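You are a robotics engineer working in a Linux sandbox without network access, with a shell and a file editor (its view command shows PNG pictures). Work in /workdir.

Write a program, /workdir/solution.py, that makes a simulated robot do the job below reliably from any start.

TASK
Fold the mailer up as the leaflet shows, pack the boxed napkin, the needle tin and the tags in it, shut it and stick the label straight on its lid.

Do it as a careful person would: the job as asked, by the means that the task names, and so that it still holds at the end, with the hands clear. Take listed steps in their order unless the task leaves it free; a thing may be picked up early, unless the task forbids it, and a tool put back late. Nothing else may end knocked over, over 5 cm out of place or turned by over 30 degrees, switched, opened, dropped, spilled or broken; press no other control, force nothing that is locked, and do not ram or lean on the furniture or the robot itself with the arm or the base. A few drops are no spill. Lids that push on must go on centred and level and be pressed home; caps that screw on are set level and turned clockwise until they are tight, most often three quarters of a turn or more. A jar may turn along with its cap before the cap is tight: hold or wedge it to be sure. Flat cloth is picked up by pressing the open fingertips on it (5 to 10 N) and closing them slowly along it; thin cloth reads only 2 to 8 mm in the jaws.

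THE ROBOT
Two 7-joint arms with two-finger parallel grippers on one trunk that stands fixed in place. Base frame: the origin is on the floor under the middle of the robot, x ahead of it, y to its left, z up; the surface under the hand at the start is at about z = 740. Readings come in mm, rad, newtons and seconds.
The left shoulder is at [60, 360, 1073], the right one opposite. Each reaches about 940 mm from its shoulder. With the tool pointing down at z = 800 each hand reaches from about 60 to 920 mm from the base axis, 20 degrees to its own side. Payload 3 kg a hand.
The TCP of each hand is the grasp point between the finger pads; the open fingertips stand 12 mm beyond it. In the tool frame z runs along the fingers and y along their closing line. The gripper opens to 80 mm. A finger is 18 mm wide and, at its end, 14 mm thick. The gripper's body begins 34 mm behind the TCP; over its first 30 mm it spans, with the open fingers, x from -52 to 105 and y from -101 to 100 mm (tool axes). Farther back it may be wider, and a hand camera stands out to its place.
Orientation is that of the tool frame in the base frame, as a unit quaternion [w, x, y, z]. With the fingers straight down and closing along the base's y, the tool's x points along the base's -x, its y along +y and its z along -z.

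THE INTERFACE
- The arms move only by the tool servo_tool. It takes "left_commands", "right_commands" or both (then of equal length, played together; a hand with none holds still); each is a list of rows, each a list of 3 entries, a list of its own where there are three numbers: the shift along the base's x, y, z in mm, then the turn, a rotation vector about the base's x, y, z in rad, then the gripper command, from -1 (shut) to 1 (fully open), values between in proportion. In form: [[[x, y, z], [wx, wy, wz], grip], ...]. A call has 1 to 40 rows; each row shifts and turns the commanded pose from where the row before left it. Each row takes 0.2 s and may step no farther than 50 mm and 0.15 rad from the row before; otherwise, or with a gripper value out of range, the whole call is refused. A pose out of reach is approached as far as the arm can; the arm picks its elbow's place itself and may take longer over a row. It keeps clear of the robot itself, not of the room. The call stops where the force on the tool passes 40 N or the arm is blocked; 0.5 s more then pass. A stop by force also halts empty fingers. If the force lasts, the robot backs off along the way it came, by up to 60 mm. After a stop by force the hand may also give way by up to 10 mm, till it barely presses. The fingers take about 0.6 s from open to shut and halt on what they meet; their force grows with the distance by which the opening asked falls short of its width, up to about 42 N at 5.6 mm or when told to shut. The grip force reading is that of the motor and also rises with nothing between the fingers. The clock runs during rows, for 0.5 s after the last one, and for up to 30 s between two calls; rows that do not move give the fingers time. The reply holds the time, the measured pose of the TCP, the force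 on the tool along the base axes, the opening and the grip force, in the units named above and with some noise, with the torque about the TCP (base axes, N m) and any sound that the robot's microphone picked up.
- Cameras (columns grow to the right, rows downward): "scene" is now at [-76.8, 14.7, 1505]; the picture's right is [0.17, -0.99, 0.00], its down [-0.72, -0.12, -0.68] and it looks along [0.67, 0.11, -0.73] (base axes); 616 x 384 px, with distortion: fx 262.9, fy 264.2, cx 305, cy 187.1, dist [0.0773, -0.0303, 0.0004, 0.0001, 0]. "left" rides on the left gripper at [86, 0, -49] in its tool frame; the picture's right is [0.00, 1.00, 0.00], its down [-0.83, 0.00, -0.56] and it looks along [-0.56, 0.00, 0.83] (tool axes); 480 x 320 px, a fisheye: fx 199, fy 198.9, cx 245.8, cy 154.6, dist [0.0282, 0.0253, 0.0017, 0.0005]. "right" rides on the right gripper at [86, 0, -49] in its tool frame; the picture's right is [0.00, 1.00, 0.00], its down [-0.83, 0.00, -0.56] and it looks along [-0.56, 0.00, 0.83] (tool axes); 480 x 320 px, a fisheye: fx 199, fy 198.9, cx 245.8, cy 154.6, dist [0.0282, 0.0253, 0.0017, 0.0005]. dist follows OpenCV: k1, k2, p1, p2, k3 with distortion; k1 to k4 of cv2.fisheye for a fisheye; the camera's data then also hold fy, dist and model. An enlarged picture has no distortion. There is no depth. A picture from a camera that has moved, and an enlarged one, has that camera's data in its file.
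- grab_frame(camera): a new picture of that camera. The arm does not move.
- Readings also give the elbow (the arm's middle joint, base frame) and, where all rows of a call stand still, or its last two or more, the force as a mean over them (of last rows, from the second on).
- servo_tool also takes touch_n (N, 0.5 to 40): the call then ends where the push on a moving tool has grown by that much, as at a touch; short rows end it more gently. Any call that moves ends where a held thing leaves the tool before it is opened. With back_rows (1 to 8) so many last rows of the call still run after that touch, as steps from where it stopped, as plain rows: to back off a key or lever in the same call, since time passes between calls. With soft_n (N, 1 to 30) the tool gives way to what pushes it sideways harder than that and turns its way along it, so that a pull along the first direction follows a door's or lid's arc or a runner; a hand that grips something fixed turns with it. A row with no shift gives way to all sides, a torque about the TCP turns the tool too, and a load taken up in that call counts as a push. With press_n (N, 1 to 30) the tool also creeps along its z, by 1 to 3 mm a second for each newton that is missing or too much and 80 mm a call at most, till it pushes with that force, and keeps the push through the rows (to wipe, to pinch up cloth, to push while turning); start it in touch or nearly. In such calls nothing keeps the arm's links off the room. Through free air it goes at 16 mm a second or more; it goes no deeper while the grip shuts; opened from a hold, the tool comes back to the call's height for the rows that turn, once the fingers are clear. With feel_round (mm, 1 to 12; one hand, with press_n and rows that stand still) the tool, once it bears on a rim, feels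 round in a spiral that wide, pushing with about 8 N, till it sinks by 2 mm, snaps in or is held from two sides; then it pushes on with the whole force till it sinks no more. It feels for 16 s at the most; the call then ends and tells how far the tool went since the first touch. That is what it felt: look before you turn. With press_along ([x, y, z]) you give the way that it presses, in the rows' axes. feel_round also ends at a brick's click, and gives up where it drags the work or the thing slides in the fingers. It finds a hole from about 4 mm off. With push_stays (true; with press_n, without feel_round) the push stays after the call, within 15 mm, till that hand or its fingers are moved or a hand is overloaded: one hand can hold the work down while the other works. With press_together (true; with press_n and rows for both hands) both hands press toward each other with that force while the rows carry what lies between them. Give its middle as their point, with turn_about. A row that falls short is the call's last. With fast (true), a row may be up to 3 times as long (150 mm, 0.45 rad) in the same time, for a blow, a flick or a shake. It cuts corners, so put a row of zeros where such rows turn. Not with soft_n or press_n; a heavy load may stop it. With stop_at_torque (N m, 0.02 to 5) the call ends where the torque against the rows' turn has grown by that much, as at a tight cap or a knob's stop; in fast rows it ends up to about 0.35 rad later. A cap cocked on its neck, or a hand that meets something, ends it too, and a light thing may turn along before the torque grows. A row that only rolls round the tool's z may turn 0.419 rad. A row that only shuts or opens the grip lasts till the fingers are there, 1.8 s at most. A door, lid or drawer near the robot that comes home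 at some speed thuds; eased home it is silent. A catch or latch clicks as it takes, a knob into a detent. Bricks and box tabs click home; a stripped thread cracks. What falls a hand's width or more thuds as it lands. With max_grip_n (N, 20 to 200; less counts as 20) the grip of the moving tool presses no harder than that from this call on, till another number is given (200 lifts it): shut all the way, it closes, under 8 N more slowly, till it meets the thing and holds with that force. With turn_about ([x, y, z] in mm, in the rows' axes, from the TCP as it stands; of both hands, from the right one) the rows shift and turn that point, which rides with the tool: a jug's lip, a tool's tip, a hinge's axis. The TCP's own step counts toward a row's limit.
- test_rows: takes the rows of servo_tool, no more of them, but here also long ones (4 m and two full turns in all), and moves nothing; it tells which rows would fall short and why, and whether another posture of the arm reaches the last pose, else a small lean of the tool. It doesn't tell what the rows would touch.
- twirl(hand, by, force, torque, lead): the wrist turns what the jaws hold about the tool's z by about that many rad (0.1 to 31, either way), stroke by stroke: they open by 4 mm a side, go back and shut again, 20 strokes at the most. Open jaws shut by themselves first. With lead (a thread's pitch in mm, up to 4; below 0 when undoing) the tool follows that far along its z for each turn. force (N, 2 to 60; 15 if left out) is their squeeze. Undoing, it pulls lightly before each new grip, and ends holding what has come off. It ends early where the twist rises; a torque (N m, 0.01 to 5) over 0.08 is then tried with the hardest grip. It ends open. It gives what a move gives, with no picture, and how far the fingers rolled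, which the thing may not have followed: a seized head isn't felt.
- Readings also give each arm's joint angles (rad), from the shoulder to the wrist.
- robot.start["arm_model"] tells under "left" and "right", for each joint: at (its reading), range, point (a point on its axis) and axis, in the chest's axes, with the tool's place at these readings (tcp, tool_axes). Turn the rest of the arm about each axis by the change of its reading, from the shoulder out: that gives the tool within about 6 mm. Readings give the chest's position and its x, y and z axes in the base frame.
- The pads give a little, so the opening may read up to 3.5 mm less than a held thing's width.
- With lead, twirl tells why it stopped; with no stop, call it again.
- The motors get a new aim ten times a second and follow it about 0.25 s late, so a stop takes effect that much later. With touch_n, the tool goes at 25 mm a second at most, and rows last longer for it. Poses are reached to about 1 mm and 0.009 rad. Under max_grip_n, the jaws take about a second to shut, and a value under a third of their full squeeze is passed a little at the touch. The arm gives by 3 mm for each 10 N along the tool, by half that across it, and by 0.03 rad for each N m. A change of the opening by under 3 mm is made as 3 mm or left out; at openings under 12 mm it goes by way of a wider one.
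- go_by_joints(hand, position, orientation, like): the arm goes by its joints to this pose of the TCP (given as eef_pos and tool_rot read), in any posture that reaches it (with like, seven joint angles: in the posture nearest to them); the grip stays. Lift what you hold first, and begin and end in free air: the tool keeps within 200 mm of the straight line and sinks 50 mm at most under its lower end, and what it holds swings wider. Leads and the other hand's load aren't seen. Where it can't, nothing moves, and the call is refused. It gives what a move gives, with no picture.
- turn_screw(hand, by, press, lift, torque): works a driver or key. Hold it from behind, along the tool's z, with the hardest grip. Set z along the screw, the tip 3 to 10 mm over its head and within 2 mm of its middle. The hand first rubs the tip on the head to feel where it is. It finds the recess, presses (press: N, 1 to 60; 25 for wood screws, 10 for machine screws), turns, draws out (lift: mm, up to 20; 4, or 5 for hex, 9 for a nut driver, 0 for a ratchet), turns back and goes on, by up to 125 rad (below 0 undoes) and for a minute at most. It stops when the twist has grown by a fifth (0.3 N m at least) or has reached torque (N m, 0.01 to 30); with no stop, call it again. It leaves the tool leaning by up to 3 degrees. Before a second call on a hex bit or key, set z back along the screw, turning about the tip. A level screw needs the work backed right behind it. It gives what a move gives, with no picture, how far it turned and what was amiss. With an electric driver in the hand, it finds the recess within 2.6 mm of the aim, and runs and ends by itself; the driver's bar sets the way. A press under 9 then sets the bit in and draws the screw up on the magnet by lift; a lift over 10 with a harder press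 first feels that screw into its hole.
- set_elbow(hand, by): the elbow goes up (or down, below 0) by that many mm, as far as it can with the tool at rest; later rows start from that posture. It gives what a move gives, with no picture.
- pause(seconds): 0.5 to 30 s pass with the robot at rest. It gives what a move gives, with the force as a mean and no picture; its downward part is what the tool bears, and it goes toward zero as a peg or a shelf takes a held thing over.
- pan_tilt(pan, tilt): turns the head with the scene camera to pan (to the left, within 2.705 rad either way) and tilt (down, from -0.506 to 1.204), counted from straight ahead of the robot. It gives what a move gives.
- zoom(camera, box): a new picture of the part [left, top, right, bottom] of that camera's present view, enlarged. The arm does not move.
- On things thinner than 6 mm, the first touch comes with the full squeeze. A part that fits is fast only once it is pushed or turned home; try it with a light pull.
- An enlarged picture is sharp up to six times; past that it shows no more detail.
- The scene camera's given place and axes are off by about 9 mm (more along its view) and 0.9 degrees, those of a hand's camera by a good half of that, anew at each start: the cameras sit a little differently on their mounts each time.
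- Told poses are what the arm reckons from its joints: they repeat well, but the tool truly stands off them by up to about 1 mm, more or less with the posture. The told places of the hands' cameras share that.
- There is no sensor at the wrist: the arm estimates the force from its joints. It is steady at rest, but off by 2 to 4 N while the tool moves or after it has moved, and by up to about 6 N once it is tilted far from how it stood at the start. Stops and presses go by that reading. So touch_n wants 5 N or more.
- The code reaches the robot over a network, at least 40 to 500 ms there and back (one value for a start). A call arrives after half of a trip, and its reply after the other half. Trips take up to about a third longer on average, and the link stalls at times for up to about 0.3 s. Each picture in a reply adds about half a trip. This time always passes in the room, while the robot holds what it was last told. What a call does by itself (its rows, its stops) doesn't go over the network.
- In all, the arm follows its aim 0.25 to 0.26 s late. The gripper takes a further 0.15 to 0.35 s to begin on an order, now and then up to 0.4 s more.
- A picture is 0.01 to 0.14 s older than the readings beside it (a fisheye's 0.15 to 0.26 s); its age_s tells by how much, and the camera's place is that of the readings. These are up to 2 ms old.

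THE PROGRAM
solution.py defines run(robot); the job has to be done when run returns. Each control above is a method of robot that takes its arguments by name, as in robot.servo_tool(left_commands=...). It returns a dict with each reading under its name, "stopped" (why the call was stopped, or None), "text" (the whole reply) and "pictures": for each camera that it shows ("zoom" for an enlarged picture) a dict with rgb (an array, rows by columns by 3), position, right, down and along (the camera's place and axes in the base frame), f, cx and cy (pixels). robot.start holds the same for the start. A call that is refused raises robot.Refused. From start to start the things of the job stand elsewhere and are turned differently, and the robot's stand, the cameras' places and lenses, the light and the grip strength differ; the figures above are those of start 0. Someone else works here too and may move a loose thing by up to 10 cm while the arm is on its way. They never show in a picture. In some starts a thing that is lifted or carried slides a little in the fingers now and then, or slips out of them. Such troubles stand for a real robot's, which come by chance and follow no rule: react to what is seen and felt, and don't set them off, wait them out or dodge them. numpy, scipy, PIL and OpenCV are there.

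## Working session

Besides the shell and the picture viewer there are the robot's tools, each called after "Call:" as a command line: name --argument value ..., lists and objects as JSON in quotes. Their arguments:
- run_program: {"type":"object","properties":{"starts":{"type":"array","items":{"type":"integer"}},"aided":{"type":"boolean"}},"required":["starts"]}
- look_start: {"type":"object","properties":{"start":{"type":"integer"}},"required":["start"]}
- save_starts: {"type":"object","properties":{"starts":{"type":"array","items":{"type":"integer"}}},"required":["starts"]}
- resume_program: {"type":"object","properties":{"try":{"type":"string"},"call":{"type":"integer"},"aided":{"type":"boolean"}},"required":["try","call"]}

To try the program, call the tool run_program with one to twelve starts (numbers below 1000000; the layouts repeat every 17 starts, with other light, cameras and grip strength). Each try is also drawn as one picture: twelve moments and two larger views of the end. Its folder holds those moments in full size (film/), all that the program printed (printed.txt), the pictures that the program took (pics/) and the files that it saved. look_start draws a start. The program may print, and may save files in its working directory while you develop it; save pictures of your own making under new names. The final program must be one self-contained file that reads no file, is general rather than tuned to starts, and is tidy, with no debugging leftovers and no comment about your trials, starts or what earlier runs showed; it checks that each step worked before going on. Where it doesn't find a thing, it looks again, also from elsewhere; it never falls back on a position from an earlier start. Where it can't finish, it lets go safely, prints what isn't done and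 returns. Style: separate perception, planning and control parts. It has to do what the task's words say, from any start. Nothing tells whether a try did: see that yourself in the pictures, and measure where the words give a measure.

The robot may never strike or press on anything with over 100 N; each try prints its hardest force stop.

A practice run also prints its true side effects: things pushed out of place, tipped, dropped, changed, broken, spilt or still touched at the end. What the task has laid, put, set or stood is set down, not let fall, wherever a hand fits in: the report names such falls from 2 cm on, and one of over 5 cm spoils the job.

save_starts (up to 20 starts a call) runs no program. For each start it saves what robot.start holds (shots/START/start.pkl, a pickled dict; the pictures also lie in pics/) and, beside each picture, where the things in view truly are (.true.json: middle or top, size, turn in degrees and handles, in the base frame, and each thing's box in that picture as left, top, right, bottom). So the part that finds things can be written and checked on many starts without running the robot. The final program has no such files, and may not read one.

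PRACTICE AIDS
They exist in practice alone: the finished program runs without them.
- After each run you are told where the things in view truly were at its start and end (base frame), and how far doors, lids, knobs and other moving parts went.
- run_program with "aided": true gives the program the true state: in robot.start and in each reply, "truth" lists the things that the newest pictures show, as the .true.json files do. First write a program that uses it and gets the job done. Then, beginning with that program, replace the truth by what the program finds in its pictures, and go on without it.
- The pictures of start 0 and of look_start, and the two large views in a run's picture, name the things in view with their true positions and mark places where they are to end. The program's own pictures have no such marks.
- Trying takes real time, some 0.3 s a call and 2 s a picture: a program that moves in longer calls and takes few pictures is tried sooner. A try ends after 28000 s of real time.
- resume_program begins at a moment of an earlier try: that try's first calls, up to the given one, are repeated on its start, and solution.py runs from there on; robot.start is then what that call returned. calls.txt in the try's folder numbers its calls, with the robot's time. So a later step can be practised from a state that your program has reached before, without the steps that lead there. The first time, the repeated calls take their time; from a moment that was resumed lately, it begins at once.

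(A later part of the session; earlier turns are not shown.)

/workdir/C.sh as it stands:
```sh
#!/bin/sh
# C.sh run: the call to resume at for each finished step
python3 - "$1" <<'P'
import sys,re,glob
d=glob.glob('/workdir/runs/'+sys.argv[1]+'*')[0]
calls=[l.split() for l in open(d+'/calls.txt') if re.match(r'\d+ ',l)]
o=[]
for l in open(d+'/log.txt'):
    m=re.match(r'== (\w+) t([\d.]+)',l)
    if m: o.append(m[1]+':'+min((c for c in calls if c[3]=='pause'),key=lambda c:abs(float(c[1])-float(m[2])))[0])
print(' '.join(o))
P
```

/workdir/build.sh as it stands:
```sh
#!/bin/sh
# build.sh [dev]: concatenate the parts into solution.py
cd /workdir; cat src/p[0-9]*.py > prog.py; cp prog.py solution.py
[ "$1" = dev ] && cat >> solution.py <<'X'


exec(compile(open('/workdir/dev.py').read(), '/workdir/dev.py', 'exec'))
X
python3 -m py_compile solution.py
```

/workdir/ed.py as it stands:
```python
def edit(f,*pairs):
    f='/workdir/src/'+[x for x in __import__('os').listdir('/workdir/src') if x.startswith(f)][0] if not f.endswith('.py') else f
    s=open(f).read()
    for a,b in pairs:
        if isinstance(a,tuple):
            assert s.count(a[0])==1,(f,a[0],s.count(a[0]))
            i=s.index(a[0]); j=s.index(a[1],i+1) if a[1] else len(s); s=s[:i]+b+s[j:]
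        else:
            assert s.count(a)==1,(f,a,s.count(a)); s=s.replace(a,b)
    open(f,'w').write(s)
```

```bash
cd /workdir && python3 - <<'E'
from ed import edit
edit('p9',('''        except Trouble as trouble:
            print(f"Trying to {step.name}: {trouble}.")''','''        except MISHAPS as trouble:
            print(f"Trying to {step.name}: {trouble}.")'''),
('''        except Trouble as trouble:
            print(f"Trying to get the hands clear''','''        except MISHAPS as trouble:
            print(f"Trying to get the hands clear'''),
('''

class Step(NamedTuple):''','''

MISHAPS = (Trouble, ArithmeticError, ValueError)


class Step(NamedTuple):'''))
E
echo '{}' > cfg.json; ./build.sh dev; ./C.sh runs/106_start26; cat src/p4_moves.py
```

```text
# =============================================================================
# Planning: the ways of the hands round the card, in the mailer's frame
# =============================================================================

SIDES = {"left": -1, "right": 1}
OTHER = {"left": "right", "right": "left"}


class Task(NamedTuple):
    """A piece of work: where the mailer best lies for it, the hands' key poses and the spots that need the table."""

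    nominal: Frame
    poses: list
    borne: list = ()


def between(points, count):
    """Evenly spaced points along each leg of a polyline, without its start."""
    points = np.array(points, float)
    return [a + (b - a) * k / count for a, b in zip(points, points[1:]) for k in range(1, count + 1)]


class Flap:
    """Fingertip poses round a flap that lies flat, by the angle to which it is lifted about its crease."""

    def __init__(self, crease, heading, length, width):
        self.crease, self.axes = np.array([*crease, 0.0]), rz(heading + 90)
        self.heading, self.length, self.width = heading, length, width
        self.outward = -self.axes[:, 1]

    def pose(self, inward, height, lean, part=(-FINGER_HALF, 0, TIP[2])):
        return touching(self.crease + self.axes @ (0, inward, height), self.axes @ tool(0, 0, -lean), self.width, part)

    def shifted(self, inward):
        return Flap((self.crease - inward * self.outward)[:2], self.heading, self.length, self.width)

    def _edge(self, angle):
        return -self.length * cos(angle) - 1.5 * sin(angle), 1.5 - 1.5 * cos(angle) + self.length * sin(angle)

    def at_edge(self, angle, push, height):
        """The fingertips' side against the flap's edge."""
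        inward, up = self._edge(angle)
        return self.pose(inward + push, up + height, -1.5)

    def stroke(self, top, push, height):
        """Up to an angle. The push along the flap keeps its crease on the table."""
        return [self.at_edge(angle, push * np.interp(angle, (0, 25, 38, 50), (1, 1.25, 1.15, 0.7)), height)
                for angle in np.linspace(0, top, top // 4)[1:]]

    def off_edge(self, angle):
        return self.pose(-(self.length + 8) * cos(angle), (self.length + 8) * sin(angle), -1.5)

    def under(self, angle, lean, push):
        """The fingers reaching down past the edge, which slides on them."""
        inward, up = self._edge(angle)
        return self.pose(inward + push + 18 * sin(lean), max(up - 18 * cos(lean), 1 + 17.4 * sin(lean)), lean)

    def on_face(self, angle, radius, lean):
        """The fingertips against the flap's outer face."""
        off = 1.5 + FINGER_HALF * abs(sin(angle + lean))
        inward, up = -radius * cos(angle) - off * sin(angle), 1.5 + radius * sin(angle) - off * cos(angle)
        return self.pose(inward, up, lean, TIP)


class Crease(NamedTuple):
    """How one hand folds a flap past its place, so that it springs back to rest, while the other holds the card."""

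    panel: str
    hand: str
    flap: Flap
    hold: Pose
    end: float
    rest: float
    radius: float
    leans: tuple

    def ready(self):
        return {self.hand: self.flap.at_edge(0, -9, 0), OTHER[self.hand]: self.hold}

    def sweep(self):
        ways = [(20, -6)] + [(angle, 0.5) for angle in range(20, 77, 5)]
        return [self.flap.under(angle, self.leans[0], push) for angle, push in ways]

    def over(self):
        return [self.flap.on_face(angle, np.interp(angle, (80, 130), (self.flap.length - 18, self.radius)),
                                  np.interp(angle, (80, 125), self.leans))
                for angle in np.linspace(80, self.end, int((self.end - 80) / 7) + 2)]

    def pressed(self, beyond, depth):
        return self.flap.on_face(self.end + beyond, self.radius, self.leans[1]).raised(-depth)

    def release(self):
        return [self.flap.on_face(angle, self.radius + 2, self.leans[1])
                for angle in np.linspace(self.end - 20, self.rest - 18, 5)]

    def task(self, nominal):
        poses = [(self.hand, pose) for pose in (self.ready()[self.hand], self.sweep()[-1], self.over()[-1])]
        spots = [pose.position + pose.axes @ (0, side * (pose.width / 2 + 7), 12)
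                 for pose in self.ready().values() for side in (-1, 1)]
        return Task(nominal, poses + [(OTHER[self.hand], self.hold)], spots)


def holding(x, y, axes, width):
    return standing((x, y, Mailer.CARD), axes, width)


CREASES = {crease.panel: crease for crease in (
    Crease("left inner", "left", Flap((-158, 0), 180, 65.5, 44), holding(55, 0, tool(90, 25), 50),
           end=170, rest=90, radius=42, leans=(0, 0)),
    Crease("right inner", "right", Flap((158, 0), 0, 65.5, 44), holding(-15, 0, tool(-90, -8), 50),
           end=170, rest=90, radius=42, leans=(0, 20)),
    Crease("right wing", "right", Flap((77, 175), 0, 56.4, 2), holding(-45, 175, tool(-90, -25), 40),
           end=170, rest=95, radius=38, leans=(0, 25)),
    Crease("left wing", "left", Flap((-77, 175), 180, 56.4, 2), holding(45, 175, tool(90, 25), 2),
           end=170, rest=95, radius=38, leans=(0, 25)),
    Crease("tuck", "left", Flap((0, 216.4), 90, 60, 44), holding(0, 138, tool(0, 0, -25), 50),
           end=122, rest=67, radius=40, leans=(22, 25)),
    Crease("front", "right", Flap((0, -51.5), -90, 65, 44), holding(0, 38, tool(-180, 0, 25), 50),
           end=150, rest=88, radius=46, leans=(22, 28)))}
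FRONT_STOP = Flap((-25, -51.5), -90, 65, 44)


def in_corner(sx, sy, axes, slack=3.0):
    """Shut fingers on the table in the notch between an ear and an outer wall of the flat blank."""
    face = grid(np.linspace(-FINGER_HALF, FINGER_HALF, 5), np.linspace(-14, 14, 5), [TIP[2]]) @ axes.T
    floor = face[:, 2].min()
    extent = (face[face[:, 2] < floor + 2, :2] * (sx, sy)).min(0)
    return Pose(np.array([*((np.array([132.4, 52.5]) + slack - extent) * (sx, sy)), -floor]), axes, 0.0)


def on_inner_wall(hand, lean=0.0, width=0.0):
    """A pinch on the upright inner wall of the hand's side, while the outer wall lies flat."""
    side = SIDES[hand]
    point = side * (159.5 + 34.5 * sin(lean)), 0, 1.5 + 34.5 * cos(lean) - lean / 3
    return touching(point, tool(0, side * lean), width)


def handles(folds):
    """The hands and open poses by which the mailer can be held, as far as it is folded."""
    if folds.get("left outer"):
        return [(hand, touching((0, -51.5, 53), tool(spin), 24.0)) for hand in HANDS for spin in (-90, 90)]
    return [(hand, on_inner_wall(hand, width=50.0)) for hand in HANDS if folds.get(hand + " inner")]


def on_wing(back, lid, tilt=0.0, x=-77.0, height=22.0, width=0.0, spin=-180):
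    """A pinch on a folded wing, which steers the lid and the back wall by their angles."""
    hinge = np.array([x, 51.5 + 65 * cos(back), 1.5 + 65 * sin(back)])
    return Pose(hinge + rx(back + lid) @ (0, 50, height), rx(back + lid + tilt) @ tool(spin), width)


def wing_path(*angles):
    return [on_wing(*way) for way in between(angles, 4)]


def wing_grip(hand, back=82.0, lid=-88.0):
    """Open fingers round the wing of the hand's side, with the back wall about upright."""
    return on_wing(back, lid, 10 - back - lid, SIDES[hand] * 73, 36, 50, spin=0)


# Angles of back wall, lid and hand. The lid's crease takes a torque, so the hand tilts on by what the pads give.
Z_CREASING = (40, 0, 0), (27, -12, 0), (27, -24, -5), (28, -34, -12), (35, -45, -14), (65, -72, -12)
Z_HALF = 34, -42, -8
Z_FOLDING = (65, -70, -8), (95, -98, -8), (130, -122, -4), (162, -146, 0)
Z_RETURN = (162, -146, 0), (130, -122, 0), (100, -92, 0)
Z_STAGES = [{"back": back, "lid": lid}
            for back, lid in ((85, -88), (62, -66), (42, -46), (25, -28), (20, 0), (12, 22), (0, 0))]


def stages(panel, *angles):
    return [{panel: angle} for angle in angles]


class Ear:
    """One finger wipes an ear of an upright wall inward, and then presses it onto that wall."""

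    RADIUS = 32.0

    def __init__(self, hand, end):
        self.sx, self.sy = SIDES[hand], 1 if end == "back" else -1
        self.panel, self.wall, self.wall_rest = f"{hand} {end} ear", end, 69 if end == "back" else 76
        self.width = 62.0 if end == "back" else 32.0
        self.crease = np.array([self.sx * 85, self.sy * 51.5, 0])

    def _point(self, angle, radius, off):
        """The finger rises as the ear crosses the tab's slot, and lifts it so that it does not catch there."""
        height = np.interp(angle, (55, 115, 176), (32, 45, 38))
        return self.crease + (self.sx, self.sy, 0) * (rz(-angle) @ (radius, off, 0)) + (0, 0, height)

    def wipe(self, angle, off=1.5, width=None):
        width = width or (self.width if self.sy > 0 else np.interp(angle, (60, 90), (16, self.width)))
        return touching(self._point(angle, self.RADIUS, off - width / 2), tool(self.sx * self.sy * (90 - angle)), width)

    def press(self, angle):
        radius = self.RADIUS - np.interp(angle, (90, 130, 172), (FINGER_HALF, 4, 2))
        point = self._point(angle, radius, 1.5) - (self.sx * self.width / 2, self.sy * FINGER_HALF, 0)
        return touching(point, tool(), self.width)

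    def leaning_out(self):
        """Tip an upright wall outward first, or its ear would scrape along the floor."""
        return [touching((self.sx * 35, self.sy * y, z), tool(), self.width)
                for y, z in ((25, 110), (25, 45), (40, 45), *[(60, 45)] * 12, (30, 45), (30, 110))]

    def ready(self):
        return self.wipe(0, 50, 76)

    def close_in(self):
        ways = (42, 68), (34, 62), (26, 46), (18, 32)
        return [self.wipe(0, off, max(width, self.width)) for off, width in ways] + [self.wipe(0, 10), self.wipe(0)]

    def quarter(self):
        return [self.wipe(angle) for angle in range(10, 91, 10)]

    def over(self):
        return [self.press(angle) for angle in (90, *range(90, 180, 8))] + [self.press(176).shifted(y=self.sy * 7)]

    def release(self):
        return [self.press(angle) for angle in range(170, 89, -20)]


class Side:
    """Raising an outer wall, rolling its inner wall in over the ears and pressing the tab home."""

    def __init__(self, hand):
        self.side = SIDES[hand]

    def lift(self, angle, lean, width=0.0, reach=36.0):
        """A pinch on the inner wall, with the outer wall at the angle."""
        x, z = 88.2 + 72.1 * cos(angle) - reach * sin(lean), 1.5 + 72.1 * sin(angle) + reach * cos(lean)
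        return touching((self.side * x, 22, z), tool(0, -self.side * lean), width)

    def outer_finger(self, x, z, width, lean=0.0):
        return touching((self.side * x, 6, z), tool(0, self.side * lean), width, (0, -self.side * width / 2, TIP[2]))

    def palm(self, z, lean, width):
        return touching((self.side * 84, 6, z), tool(0, self.side * lean), width, (0, 0, -34))

    def front_hold(self, angle=91.0, width=0.0):
        """The other hand's pinch on the front wall."""
        tilt = rx(90 - angle)
        point = (0, -51.5, 1.5) + tilt @ (-self.side * 48, 0, 44.5)
        return touching(point, tilt @ tool(self.side * 90, -self.side * 34), width)

    def raising(self):
        return [self.lift(angle, min(0, (40 - angle) * 0.6)) for angle in range(8, 89, 8)]

    def _inner_finger(self, x, z):
        return self.outer_finger(x + FINGER_THICK + 62, z, 62)

    def behind(self):
        return [self._inner_finger(165, 140), self._inner_finger(165, 98)]

    def rolling(self):
        return [self._inner_finger(x, z) for x, z in ((110, 100), (60, 100), (42, 92), (32, 78))]

    def straddling(self):
        return [self.outer_finger(31 + FINGER_THICK + width, z, width)
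                for z, width in ((60, 62), (50, 52), (40, 46), (29, 45))]

    def regaining(self):
        """Straddling a wall that has been rolled in before and has sprung back."""
        return [self.outer_finger(*way) for way in ((200, 120, 62, 35), (200, 38, 62, 35), (91, 45, 62, 35),
                                                    (91, 42, 56, 18), (90, 29, 45, 2))]

    def squeezing(self):
        return [self.outer_finger(90, 29, width, 2) for width in (45, 40, 35, 30, 25, 20, 15, 15)]


def round_lid(angle, radius, edge, lean=0.0):
    """The back (1) or front (-1) edge of the shut fingertips about the lid's hinge. Angle 0 is straight back."""
    return touching((0, 51.5 + radius * cos(angle), 66.5 + radius * sin(angle)), tool(-90, 0, lean), 0.0,
                    (0, FINGER_THICK * edge, TIP[2]))


def beside_wing(hand, lid, gap):
    """The edge of the shut fingertips at a gap from the outer face of an upright wing."""
    side = SIDES[hand]
    point = (side * (78.5 + gap), 51.5, 66.5) + rx(90 + lid) @ (0, 60, 42)
    return touching(point, tool(side * 90, side * 22), 0.0, (-FINGER_HALF, 0, TIP[2]))


def on_lid(z):
    """The hand's flank on the lid's front, with the fingers before the box."""
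    return touching((0, -56, z), tool(-90, 0, -2), 0.0, (0, 25, -34))


LID_LIFTING = [round_lid(angle, radius, -1) for angle, radius in ((16, 150), (18, 125), (23, 106))]
LID_FOLDING = [round_lid(angle, np.interp(angle, (23, 90, 140), (106, 104, 103)), np.interp(angle, (75, 125), (-1, 1)))
               for angle in np.linspace(23, 160, 22)[1:]]
LID_RETURN = [round_lid(angle, 105, 1) for angle in (150, 135, 120, 105)] + [round_lid(105, 150, 1)]
LID_TUCKING = [round_lid(angle, radius, 1, lean) for angle, radius, lean in (
    (112, 150, 0), (116, 120, 0), (122, 100, 0), (128, 90, 0), (140, 90, 0), (150, 90, 0), (160, 90, -5),
    (170, 90, -10), (177, 91, -10), (178, 106, -6))]
WALL_HOLD = touching((89.7, 0, 68), tool(90, 35), 66.0, (-1, 0, TIP[2]))


class Grip(NamedTuple):
    """A way to take an item, in its own frame: where along it, the hand's spin, and its lean about the closing line."""

    item: Block
    offset: float
    spin: float
    lean: float = 0.0

    DEPTH = 6.0

    @property
    def span(self):
        return self.item.width if self.spin % 180 else self.item.length

    def at(self, height, width):
        point = self.offset, 0, height + FINGER_HALF * abs(sin(self.lean)) / 2
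        return touching(point, tool(self.spin) @ ry(self.lean), width)

    def around(self, room=20.0):
        return self.at(max(self.item.bottom + self.DEPTH, BOARD_TOP + 2.5), self.span + room)

    def in_box(self, level, turned):
        """Over the stack of items. The hand's body has to stay above the walls."""
        grip = self._replace(offset=-self.offset, spin=self.spin + 180) if turned else self
        return grip.at(max(24, Mailer.CARD + level * ITEM_HEIGHT + self.DEPTH + 1), 0.0)


def grips(item, offsets, leans=(0,)):
    if item.length > 80:
        return [Grip(item, *way) for way in itertools.product(offsets, (-90, 90), leans)]
    return [Grip(item, 0, *way) for way in itertools.product((-90, 90, 0, 180), leans)]


class Shift(NamedTuple):
    """A way to move an item to a better spot: the hand's first and last pose in its frame, and whether it grips."""

    cost: float
    start: Pose
    end: Pose
    gripped: bool
    goal: Frame


def pushing(item, heading, distance, spin, lean_along, lean_across):
    """Shut fingers behind an item, and where they have pushed it by the distance."""
    behind = (item.width if heading % 180 else item.length) / 2 + FINGER_THICK
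    axes = rz(heading) @ tool(spin, lean_along, lean_across)
    height = BOARD_TOP + 2.5 + np.abs(axes[2, :2]) @ (FINGER_HALF, FINGER_THICK)
    return [touching(rz(heading) @ (x - behind, 0, height), axes, 0.0) for x in (-10, distance)]


LABEL_PLACE = np.array([20.0, 1.5, LID_TOP])


class LabelGrip(NamedTuple):
    """A nearly level hand that pinches a label's free end and bends it upward.

    The hand comes askew by the slant, and the middle of its pads is at x and y on the label.
    """

    slant: float
    x: float
    y: float = -30.0

    @property
    def slope(self):
        return np.interp(abs(self.slant), (0, 25, 45, 60), (30, 33, 40, 46))

    @property
    def hang(self):
        return self.slope + 7 * cos(self.slope)

    def _at(self, point, width):
        axes = max((rx(-self.slope) @ rz(self.slant) @ tool(spin, 0, -90) for spin in (90, -90)),
                   key=lambda axes: axes[2, 0])
        return touching(point + np.array([self.x, 0, 0]), axes, width, (0, 0, 5))

    def at_feeder(self, y, z, width=0.0):
        return self._at((0, self.y + y, FEEDER_TOP + z), width)

    def taking(self):
        return [self.at_feeder(*way) for way in ((-40, 130, 36), (-35, 4, 36), (0, 3, 36), (10, 130))]

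    def _round_far_edge(self, angle, chord):
        return LABEL_PLACE + (0, LABEL_LENGTH / 2 - 1, 0) + rx(-angle) @ (0, chord * (self.y - LABEL_LENGTH / 2), 0)

    def held(self, height):
        """The pose with the label's far edge at the height over its place."""
        return self._at(self._round_far_edge(self.hang, 1.0), 0.0).raised(height)

    def held_plane(self, height):
        """The middle and the axes of the label in that pose."""
        axes = rx(-self.hang)
        return self._round_far_edge(self.hang, 1.0) + (0, 0, height) - self.y * axes[:, 1], axes

    def landing(self):
        """The pads circle the far edge, so that the label settles on the lid from there."""
        return [self._at(self._round_far_edge(angle, chord), 0.0)
                for angle, chord in zip(np.linspace(self.hang, 19, 5), np.linspace(1, 0.95, 5))]

    def loosed(self, width, back=0.0):
        """The last pose of the landing, with the upper finger raised."""
        return self.landing()[-1].opened(width).shifted(*rx(-self.slope) @ (0, 0, width / 2) - (0, back, 0))

    def laying(self):
        return [self.held(110), self.landing()[-1], self.loosed(12, 55)]

    def slipped(self, label):
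        """The grip, given the frame in which the label shows in its plane."""
        x, y, _ = label.to_local(BASE.to_base((self.x, self.y, 0)))
        return LabelGrip(self.slant - label.yaw, x, y)

    def watch(self):
        """The other hand's camera facing the held label, clear of this hand."""
        return touching(LABEL_PLACE + rz(self.slant) @ (0, 145, 175), rz(self.slant) @ tool(90, -30, 25), 0.0, CAMERA)

    def pin(self, z):
        """The other hand's fingertips on the label's far end."""
        return standing(LABEL_PLACE + (0, 28, z), rz(self.slant) @ tool(0, 0, 38))


def dabs():
    """Presses all over the label, in its own frame. The lid gives a little toward its front."""
    return [touching((x, y, LID_TOP + z), tool(), 0.0) for y in (30, 15, 0, -15, -30) for x in (-12, 12)
            for z in (3, y / 25 - 6, y / 25 - 6, y / 25 - 6, 3)]


def crease_task(nominal, *panels):
    tasks = [CREASES[panel].task(nominal) for panel in panels]
    return Task(nominal, sum((task.poses for task in tasks), []), sum((task.borne for task in tasks), []))


def back_task():
    front = CREASES["front"].task(Frame(500, 220, -35))
    wing = [("left", on_wing(*angles)) for angles in ((0, 0), Z_CREASING[-2], Z_FOLDING[-1])]
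    return front._replace(poses=front.poses + wing + [("right", FRONT_STOP.pose(-14, 12, 30))])


def ears_task(hand):
    poses = [(hand, pose) for ear in (Ear(hand, "back"), Ear(hand, "front"))
             for pose in (ear.ready(), ear.wipe(90), ear.press(176))]
    nominal = Frame(500, 215, -65) if hand == "right" else Frame(500, 230, -105)
    return Task(nominal, poses + [(OTHER[hand], on_inner_wall(OTHER[hand], 12))], [(0, 0, 0)])


def side_task(hand):
    side = Side(hand)
    poses = side.lift(0, 0, 50), side.raising()[-1], side.behind()[-1], side.palm(55, -5, 8)
    holds = [(OTHER[hand], side.front_hold(82, 50)), *((either, wing_grip(either)) for either in HANDS)]
    return Task(Frame(530, 210, -90), [(hand, pose) for pose in poses] + holds, grid((-88, 88), (-35,), (0,)))


def box_task(label_grip):
    """Packing, shutting and labelling. The box is turned so that the hand with the label can come to it."""
    poses = [("left", pose) for pose in (LID_LIFTING[0], LID_TUCKING[-2], on_lid(63), label_grip.pin(0))]
    poses += [("right", WALL_HOLD), ("right", touching((20, 0, 24), tool(90), 55))]
    poses += [(hand, beside_wing(hand, -88, 0)) for hand in HANDS]
    yaw = -90 + np.clip(label_grip.slant, -30, 15) - label_grip.slant
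    return Task(Frame(540, 200, yaw), poses, grid((-88, 88), (-45,), (0,)))Traceback (most recent call last):
  File "<stdin>", line 2, in <module>
IndexError: list index out of range
```

```bash
cd /workdir && cat C.sh S.sh L.sh; ./C.sh 106_start26; tail -3 src/p9_run.py; grep -n MISHAPS src/p9_run.py
```

```text
#!/bin/sh
# C.sh run: the call to resume at for each finished step
python3 - "$1" <<'P'
import sys,re,glob
d=glob.glob('/workdir/runs/'+sys.argv[1]+'*')[0]
calls=[l.split() for l in open(d+'/calls.txt') if re.match(r'\d+ ',l)]
o=[]
for l in open(d+'/log.txt'):
    m=re.match(r'== (\w+) t([\d.]+)',l)
    if m: o.append(m[1]+':'+min((c for c in calls if c[3]=='pause'),key=lambda c:abs(float(c[1])-float(m[2])))[0])
print(' '.join(o))
P
#!/bin/sh
# S.sh run: troubles and the last step of each start
for d in /workdir/runs/$1*; do echo "--- $(basename $d)"; grep -E "^==== begin|TROUBLE|^FAILED|^end" $d/log.txt | awk '/^==== begin/{s=$3;next} {print s": "$0}' | sed -e 's/  */ /g' -e "s/'perform:[0-9]*', //" -e "s/, 'go:[0-9]*'//" | cut -c1-${2:-200}; done
#!/bin/sh
# L.sh run from_step [n lines] [width]
awk -v s="$2" '$0 ~ "==== begin "s {p=1} p' /workdir/runs/$1*/log.txt | grep -v '^  swing' | sed -e 's/  */ /g' | head -${3:-60} | cut -c1-${4:-190}
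survey:32 left_inner_wall:90 right_inner_wall:129 wings:203 tuck_flap:259 front_and_back:336 right_ears:379 left_ears:421 left_side:496 right_side:564 place_box:585 napkin:637 needle_tin:696 tags:744
        remaining.pop(0)
    leave(bench)
    print("Not done: " + "; ".join(step.name for step in remaining) + "." if remaining else "The job is done.")
3:MISHAPS = (Trouble, ArithmeticError, ValueError)
58:        except MISHAPS as trouble:
72:        except MISHAPS as trouble:
```

Call:
resume_program --try "106_start26" --call 744 --aided true

```text
start 26: the program ran to its end; ended at 1937 s after 247 calls; force stops 8, the hardest at 46 N; side effects: om label is still touched; picture: runs/107_start26/film.png
truly, at the start (base frame, mm): mailer middle [663.0, 215.0, 741.0], turned -65.0 degrees; boxed napkin middle [817.0, -197.0, 754.0], turned 78.0 degrees; mailer inside top [667.0, 217.0, 743.0], turned -65.0 degrees; needle tin middle [884.0, -262.0, 754.0], turned 71.0 degrees; tags middle [906.0, -169.0, 754.0], turned 80.0 degrees; label middle [724.0, -174.0, 821.0], turned 76.0 degrees; label feeder middle [680.0, -164.0, 783.0], turned 76.0 degrees; mailer left front ear middle [543.0, 277.0, 741.0], turned to -0.0 degrees (shut 90.0, open 0.0); mailer front wall middle [588.0, 180.0, 741.0], turned to 0.0 degrees (shut 90.0, open 0.0); mailer left outer wall middle [612.0, 325.0, 741.0], turned to -0.0 degrees (shut 90.0, open 0.0); mailer left wall top middle [596.0, 357.0, 741.0], turned to -0.0 degrees (shut 90.0, open 0.0); mailer right front ear middle [635.0, 83.0, 741.0], turned to -0.0 degrees (shut 90.0, open 0.0); mailer left inner wall middle [581.0, 389.0, 741.0], turned to -0.0 degrees (shut 90.0, open 0.0); order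 board middle [774.0, -186.0, 743.0], turned 76.0 degrees; mailer left back ear middle [692.0, 348.0, 741.0], turned to 0.0 degrees (shut 90.0, open 0.0); mailer right outer wall middle [715.0, 106.0, 741.0], turned to -0.0 degrees (shut 90.0, open 0.0)
truly, at the end (base frame, mm): label middle [591.0, 127.0, 961.0], turned -76.0 degrees; mailer lid middle [583.0, 169.0, 806.0], turned to 90.6 degrees (shut 90.0, open 0.0); mailer right wall top middle [602.0, 86.0, 807.0], turned to 80.9 degrees (shut 90.0, open 0.0); mailer left wall top middle [562.0, 252.0, 807.0], turned to 78.9 degrees (shut 90.0, open 0.0); mailer tuck flap middle [535.0, 158.0, 776.0], turned to 89.0 degrees (shut 90.0, open 0.0); mailer front wall middle [532.0, 157.0, 774.0], turned to 89.8 degrees (shut 90.0, open 0.0); mailer right inner wall middle [601.0, 90.0, 776.0], turned to 98.4 degrees (shut 90.0, open 0.0); mailer right outer wall middle [603.0, 83.0, 774.0], turned to 89.6 degrees (shut 90.0, open 0.0); mailer left outer wall middle [561.0, 255.0, 774.0], turned to 89.7 degrees (shut 90.0, open 0.0); label feeder middle [680.0, -163.0, 783.0], turned 77.0 degrees
truly, parts that move: mailer left front ear turns from 90 (shut) to 0 (open) degrees: -0 at the start, -45.3 to 159.5 on the way, 89.5 at the end; mailer front wall turns from 90 (shut) to 0 (open) degrees: 0 at the start, -0.1 to 152.4 on the way, 89.8 at the end; mailer left outer wall turns from 90 (shut) to 0 (open) degrees: -0 at the start, -3 to 90.5 on the way, 89.7 at the end; mailer left wall top turns from 90 (shut) to 0 (open) degrees: -0 at the start, -0.4 to 82.7 on the way, 78.9 at the end; mailer right front ear turns from 90 (shut) to 0 (open) degrees: -0 at the start, -45.3 to 151.8 on the way, 89.5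 at the end; mailer left inner wall turns from 90 (shut) to 0 (open) degrees: -0 at the start, -27.6 to 154.4 on the way, 100.3 at the end; mailer left back ear turns from 90 (shut) to 0 (open) degrees: 0 at the start, -41.5 to 153.7 on the way, 89.5 at the end; mailer right outer wall turns from 90 (shut) to 0 (open) degrees: -0 at the start, -0.9 to 90.5 on the way, 89.6 at the end
Trying to shut the lid: the lid has not stayed shut.
Trying to shut the lid: the lid has not stayed shut.
Trying to shut the lid: the lid has not stayed shut.
Trying to lay the label on the lid: go_by_joints was refused: it found no way there; nothing moved.
Trying to lay the label on the lid: a move was stopped: stopped in row 9 (right hand): the force on the tool passed its limit at 46 N (the readings are from after the stop) (hand on the other arm); the commanded pose is now the measured one.
Trying to lay the label on the lid: a hand was held back.
Trying to lay the label on the lid: go_by_joints was refused: it found no way there; nothing moved.
FAILED lay_label
Trying to get the hands clear: a move was stopped: stopped in row 9 (right hand): the force on the tool passed its limit at 44 N (the readings are from after the stop) (hand on the other arm); the commanded pose is now the measured one.
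Trying to get the hands clear: go_by_joints was refused: it found no way there; nothing moved.
Trying to get the hands clear: a move was stopped: stopped in row 2 (right hand): the force on the tool passed its limit at 42 N (the readings are from after the stop) (hand on the other arm); the commanded pose is now the measured one.
end r1058 F89.8 B90.2 L91 T89 lo90 lt79 li100 lfe90 lbe90 lw100 ro90 rt81 ri98 rfe90 rbe90 rw94  napkin(1,0,11)y0.0 le tin(-3,2,27)y1.0 tags(-5,0,43)y0.0 label(41,-1,221)y0.0t52
```

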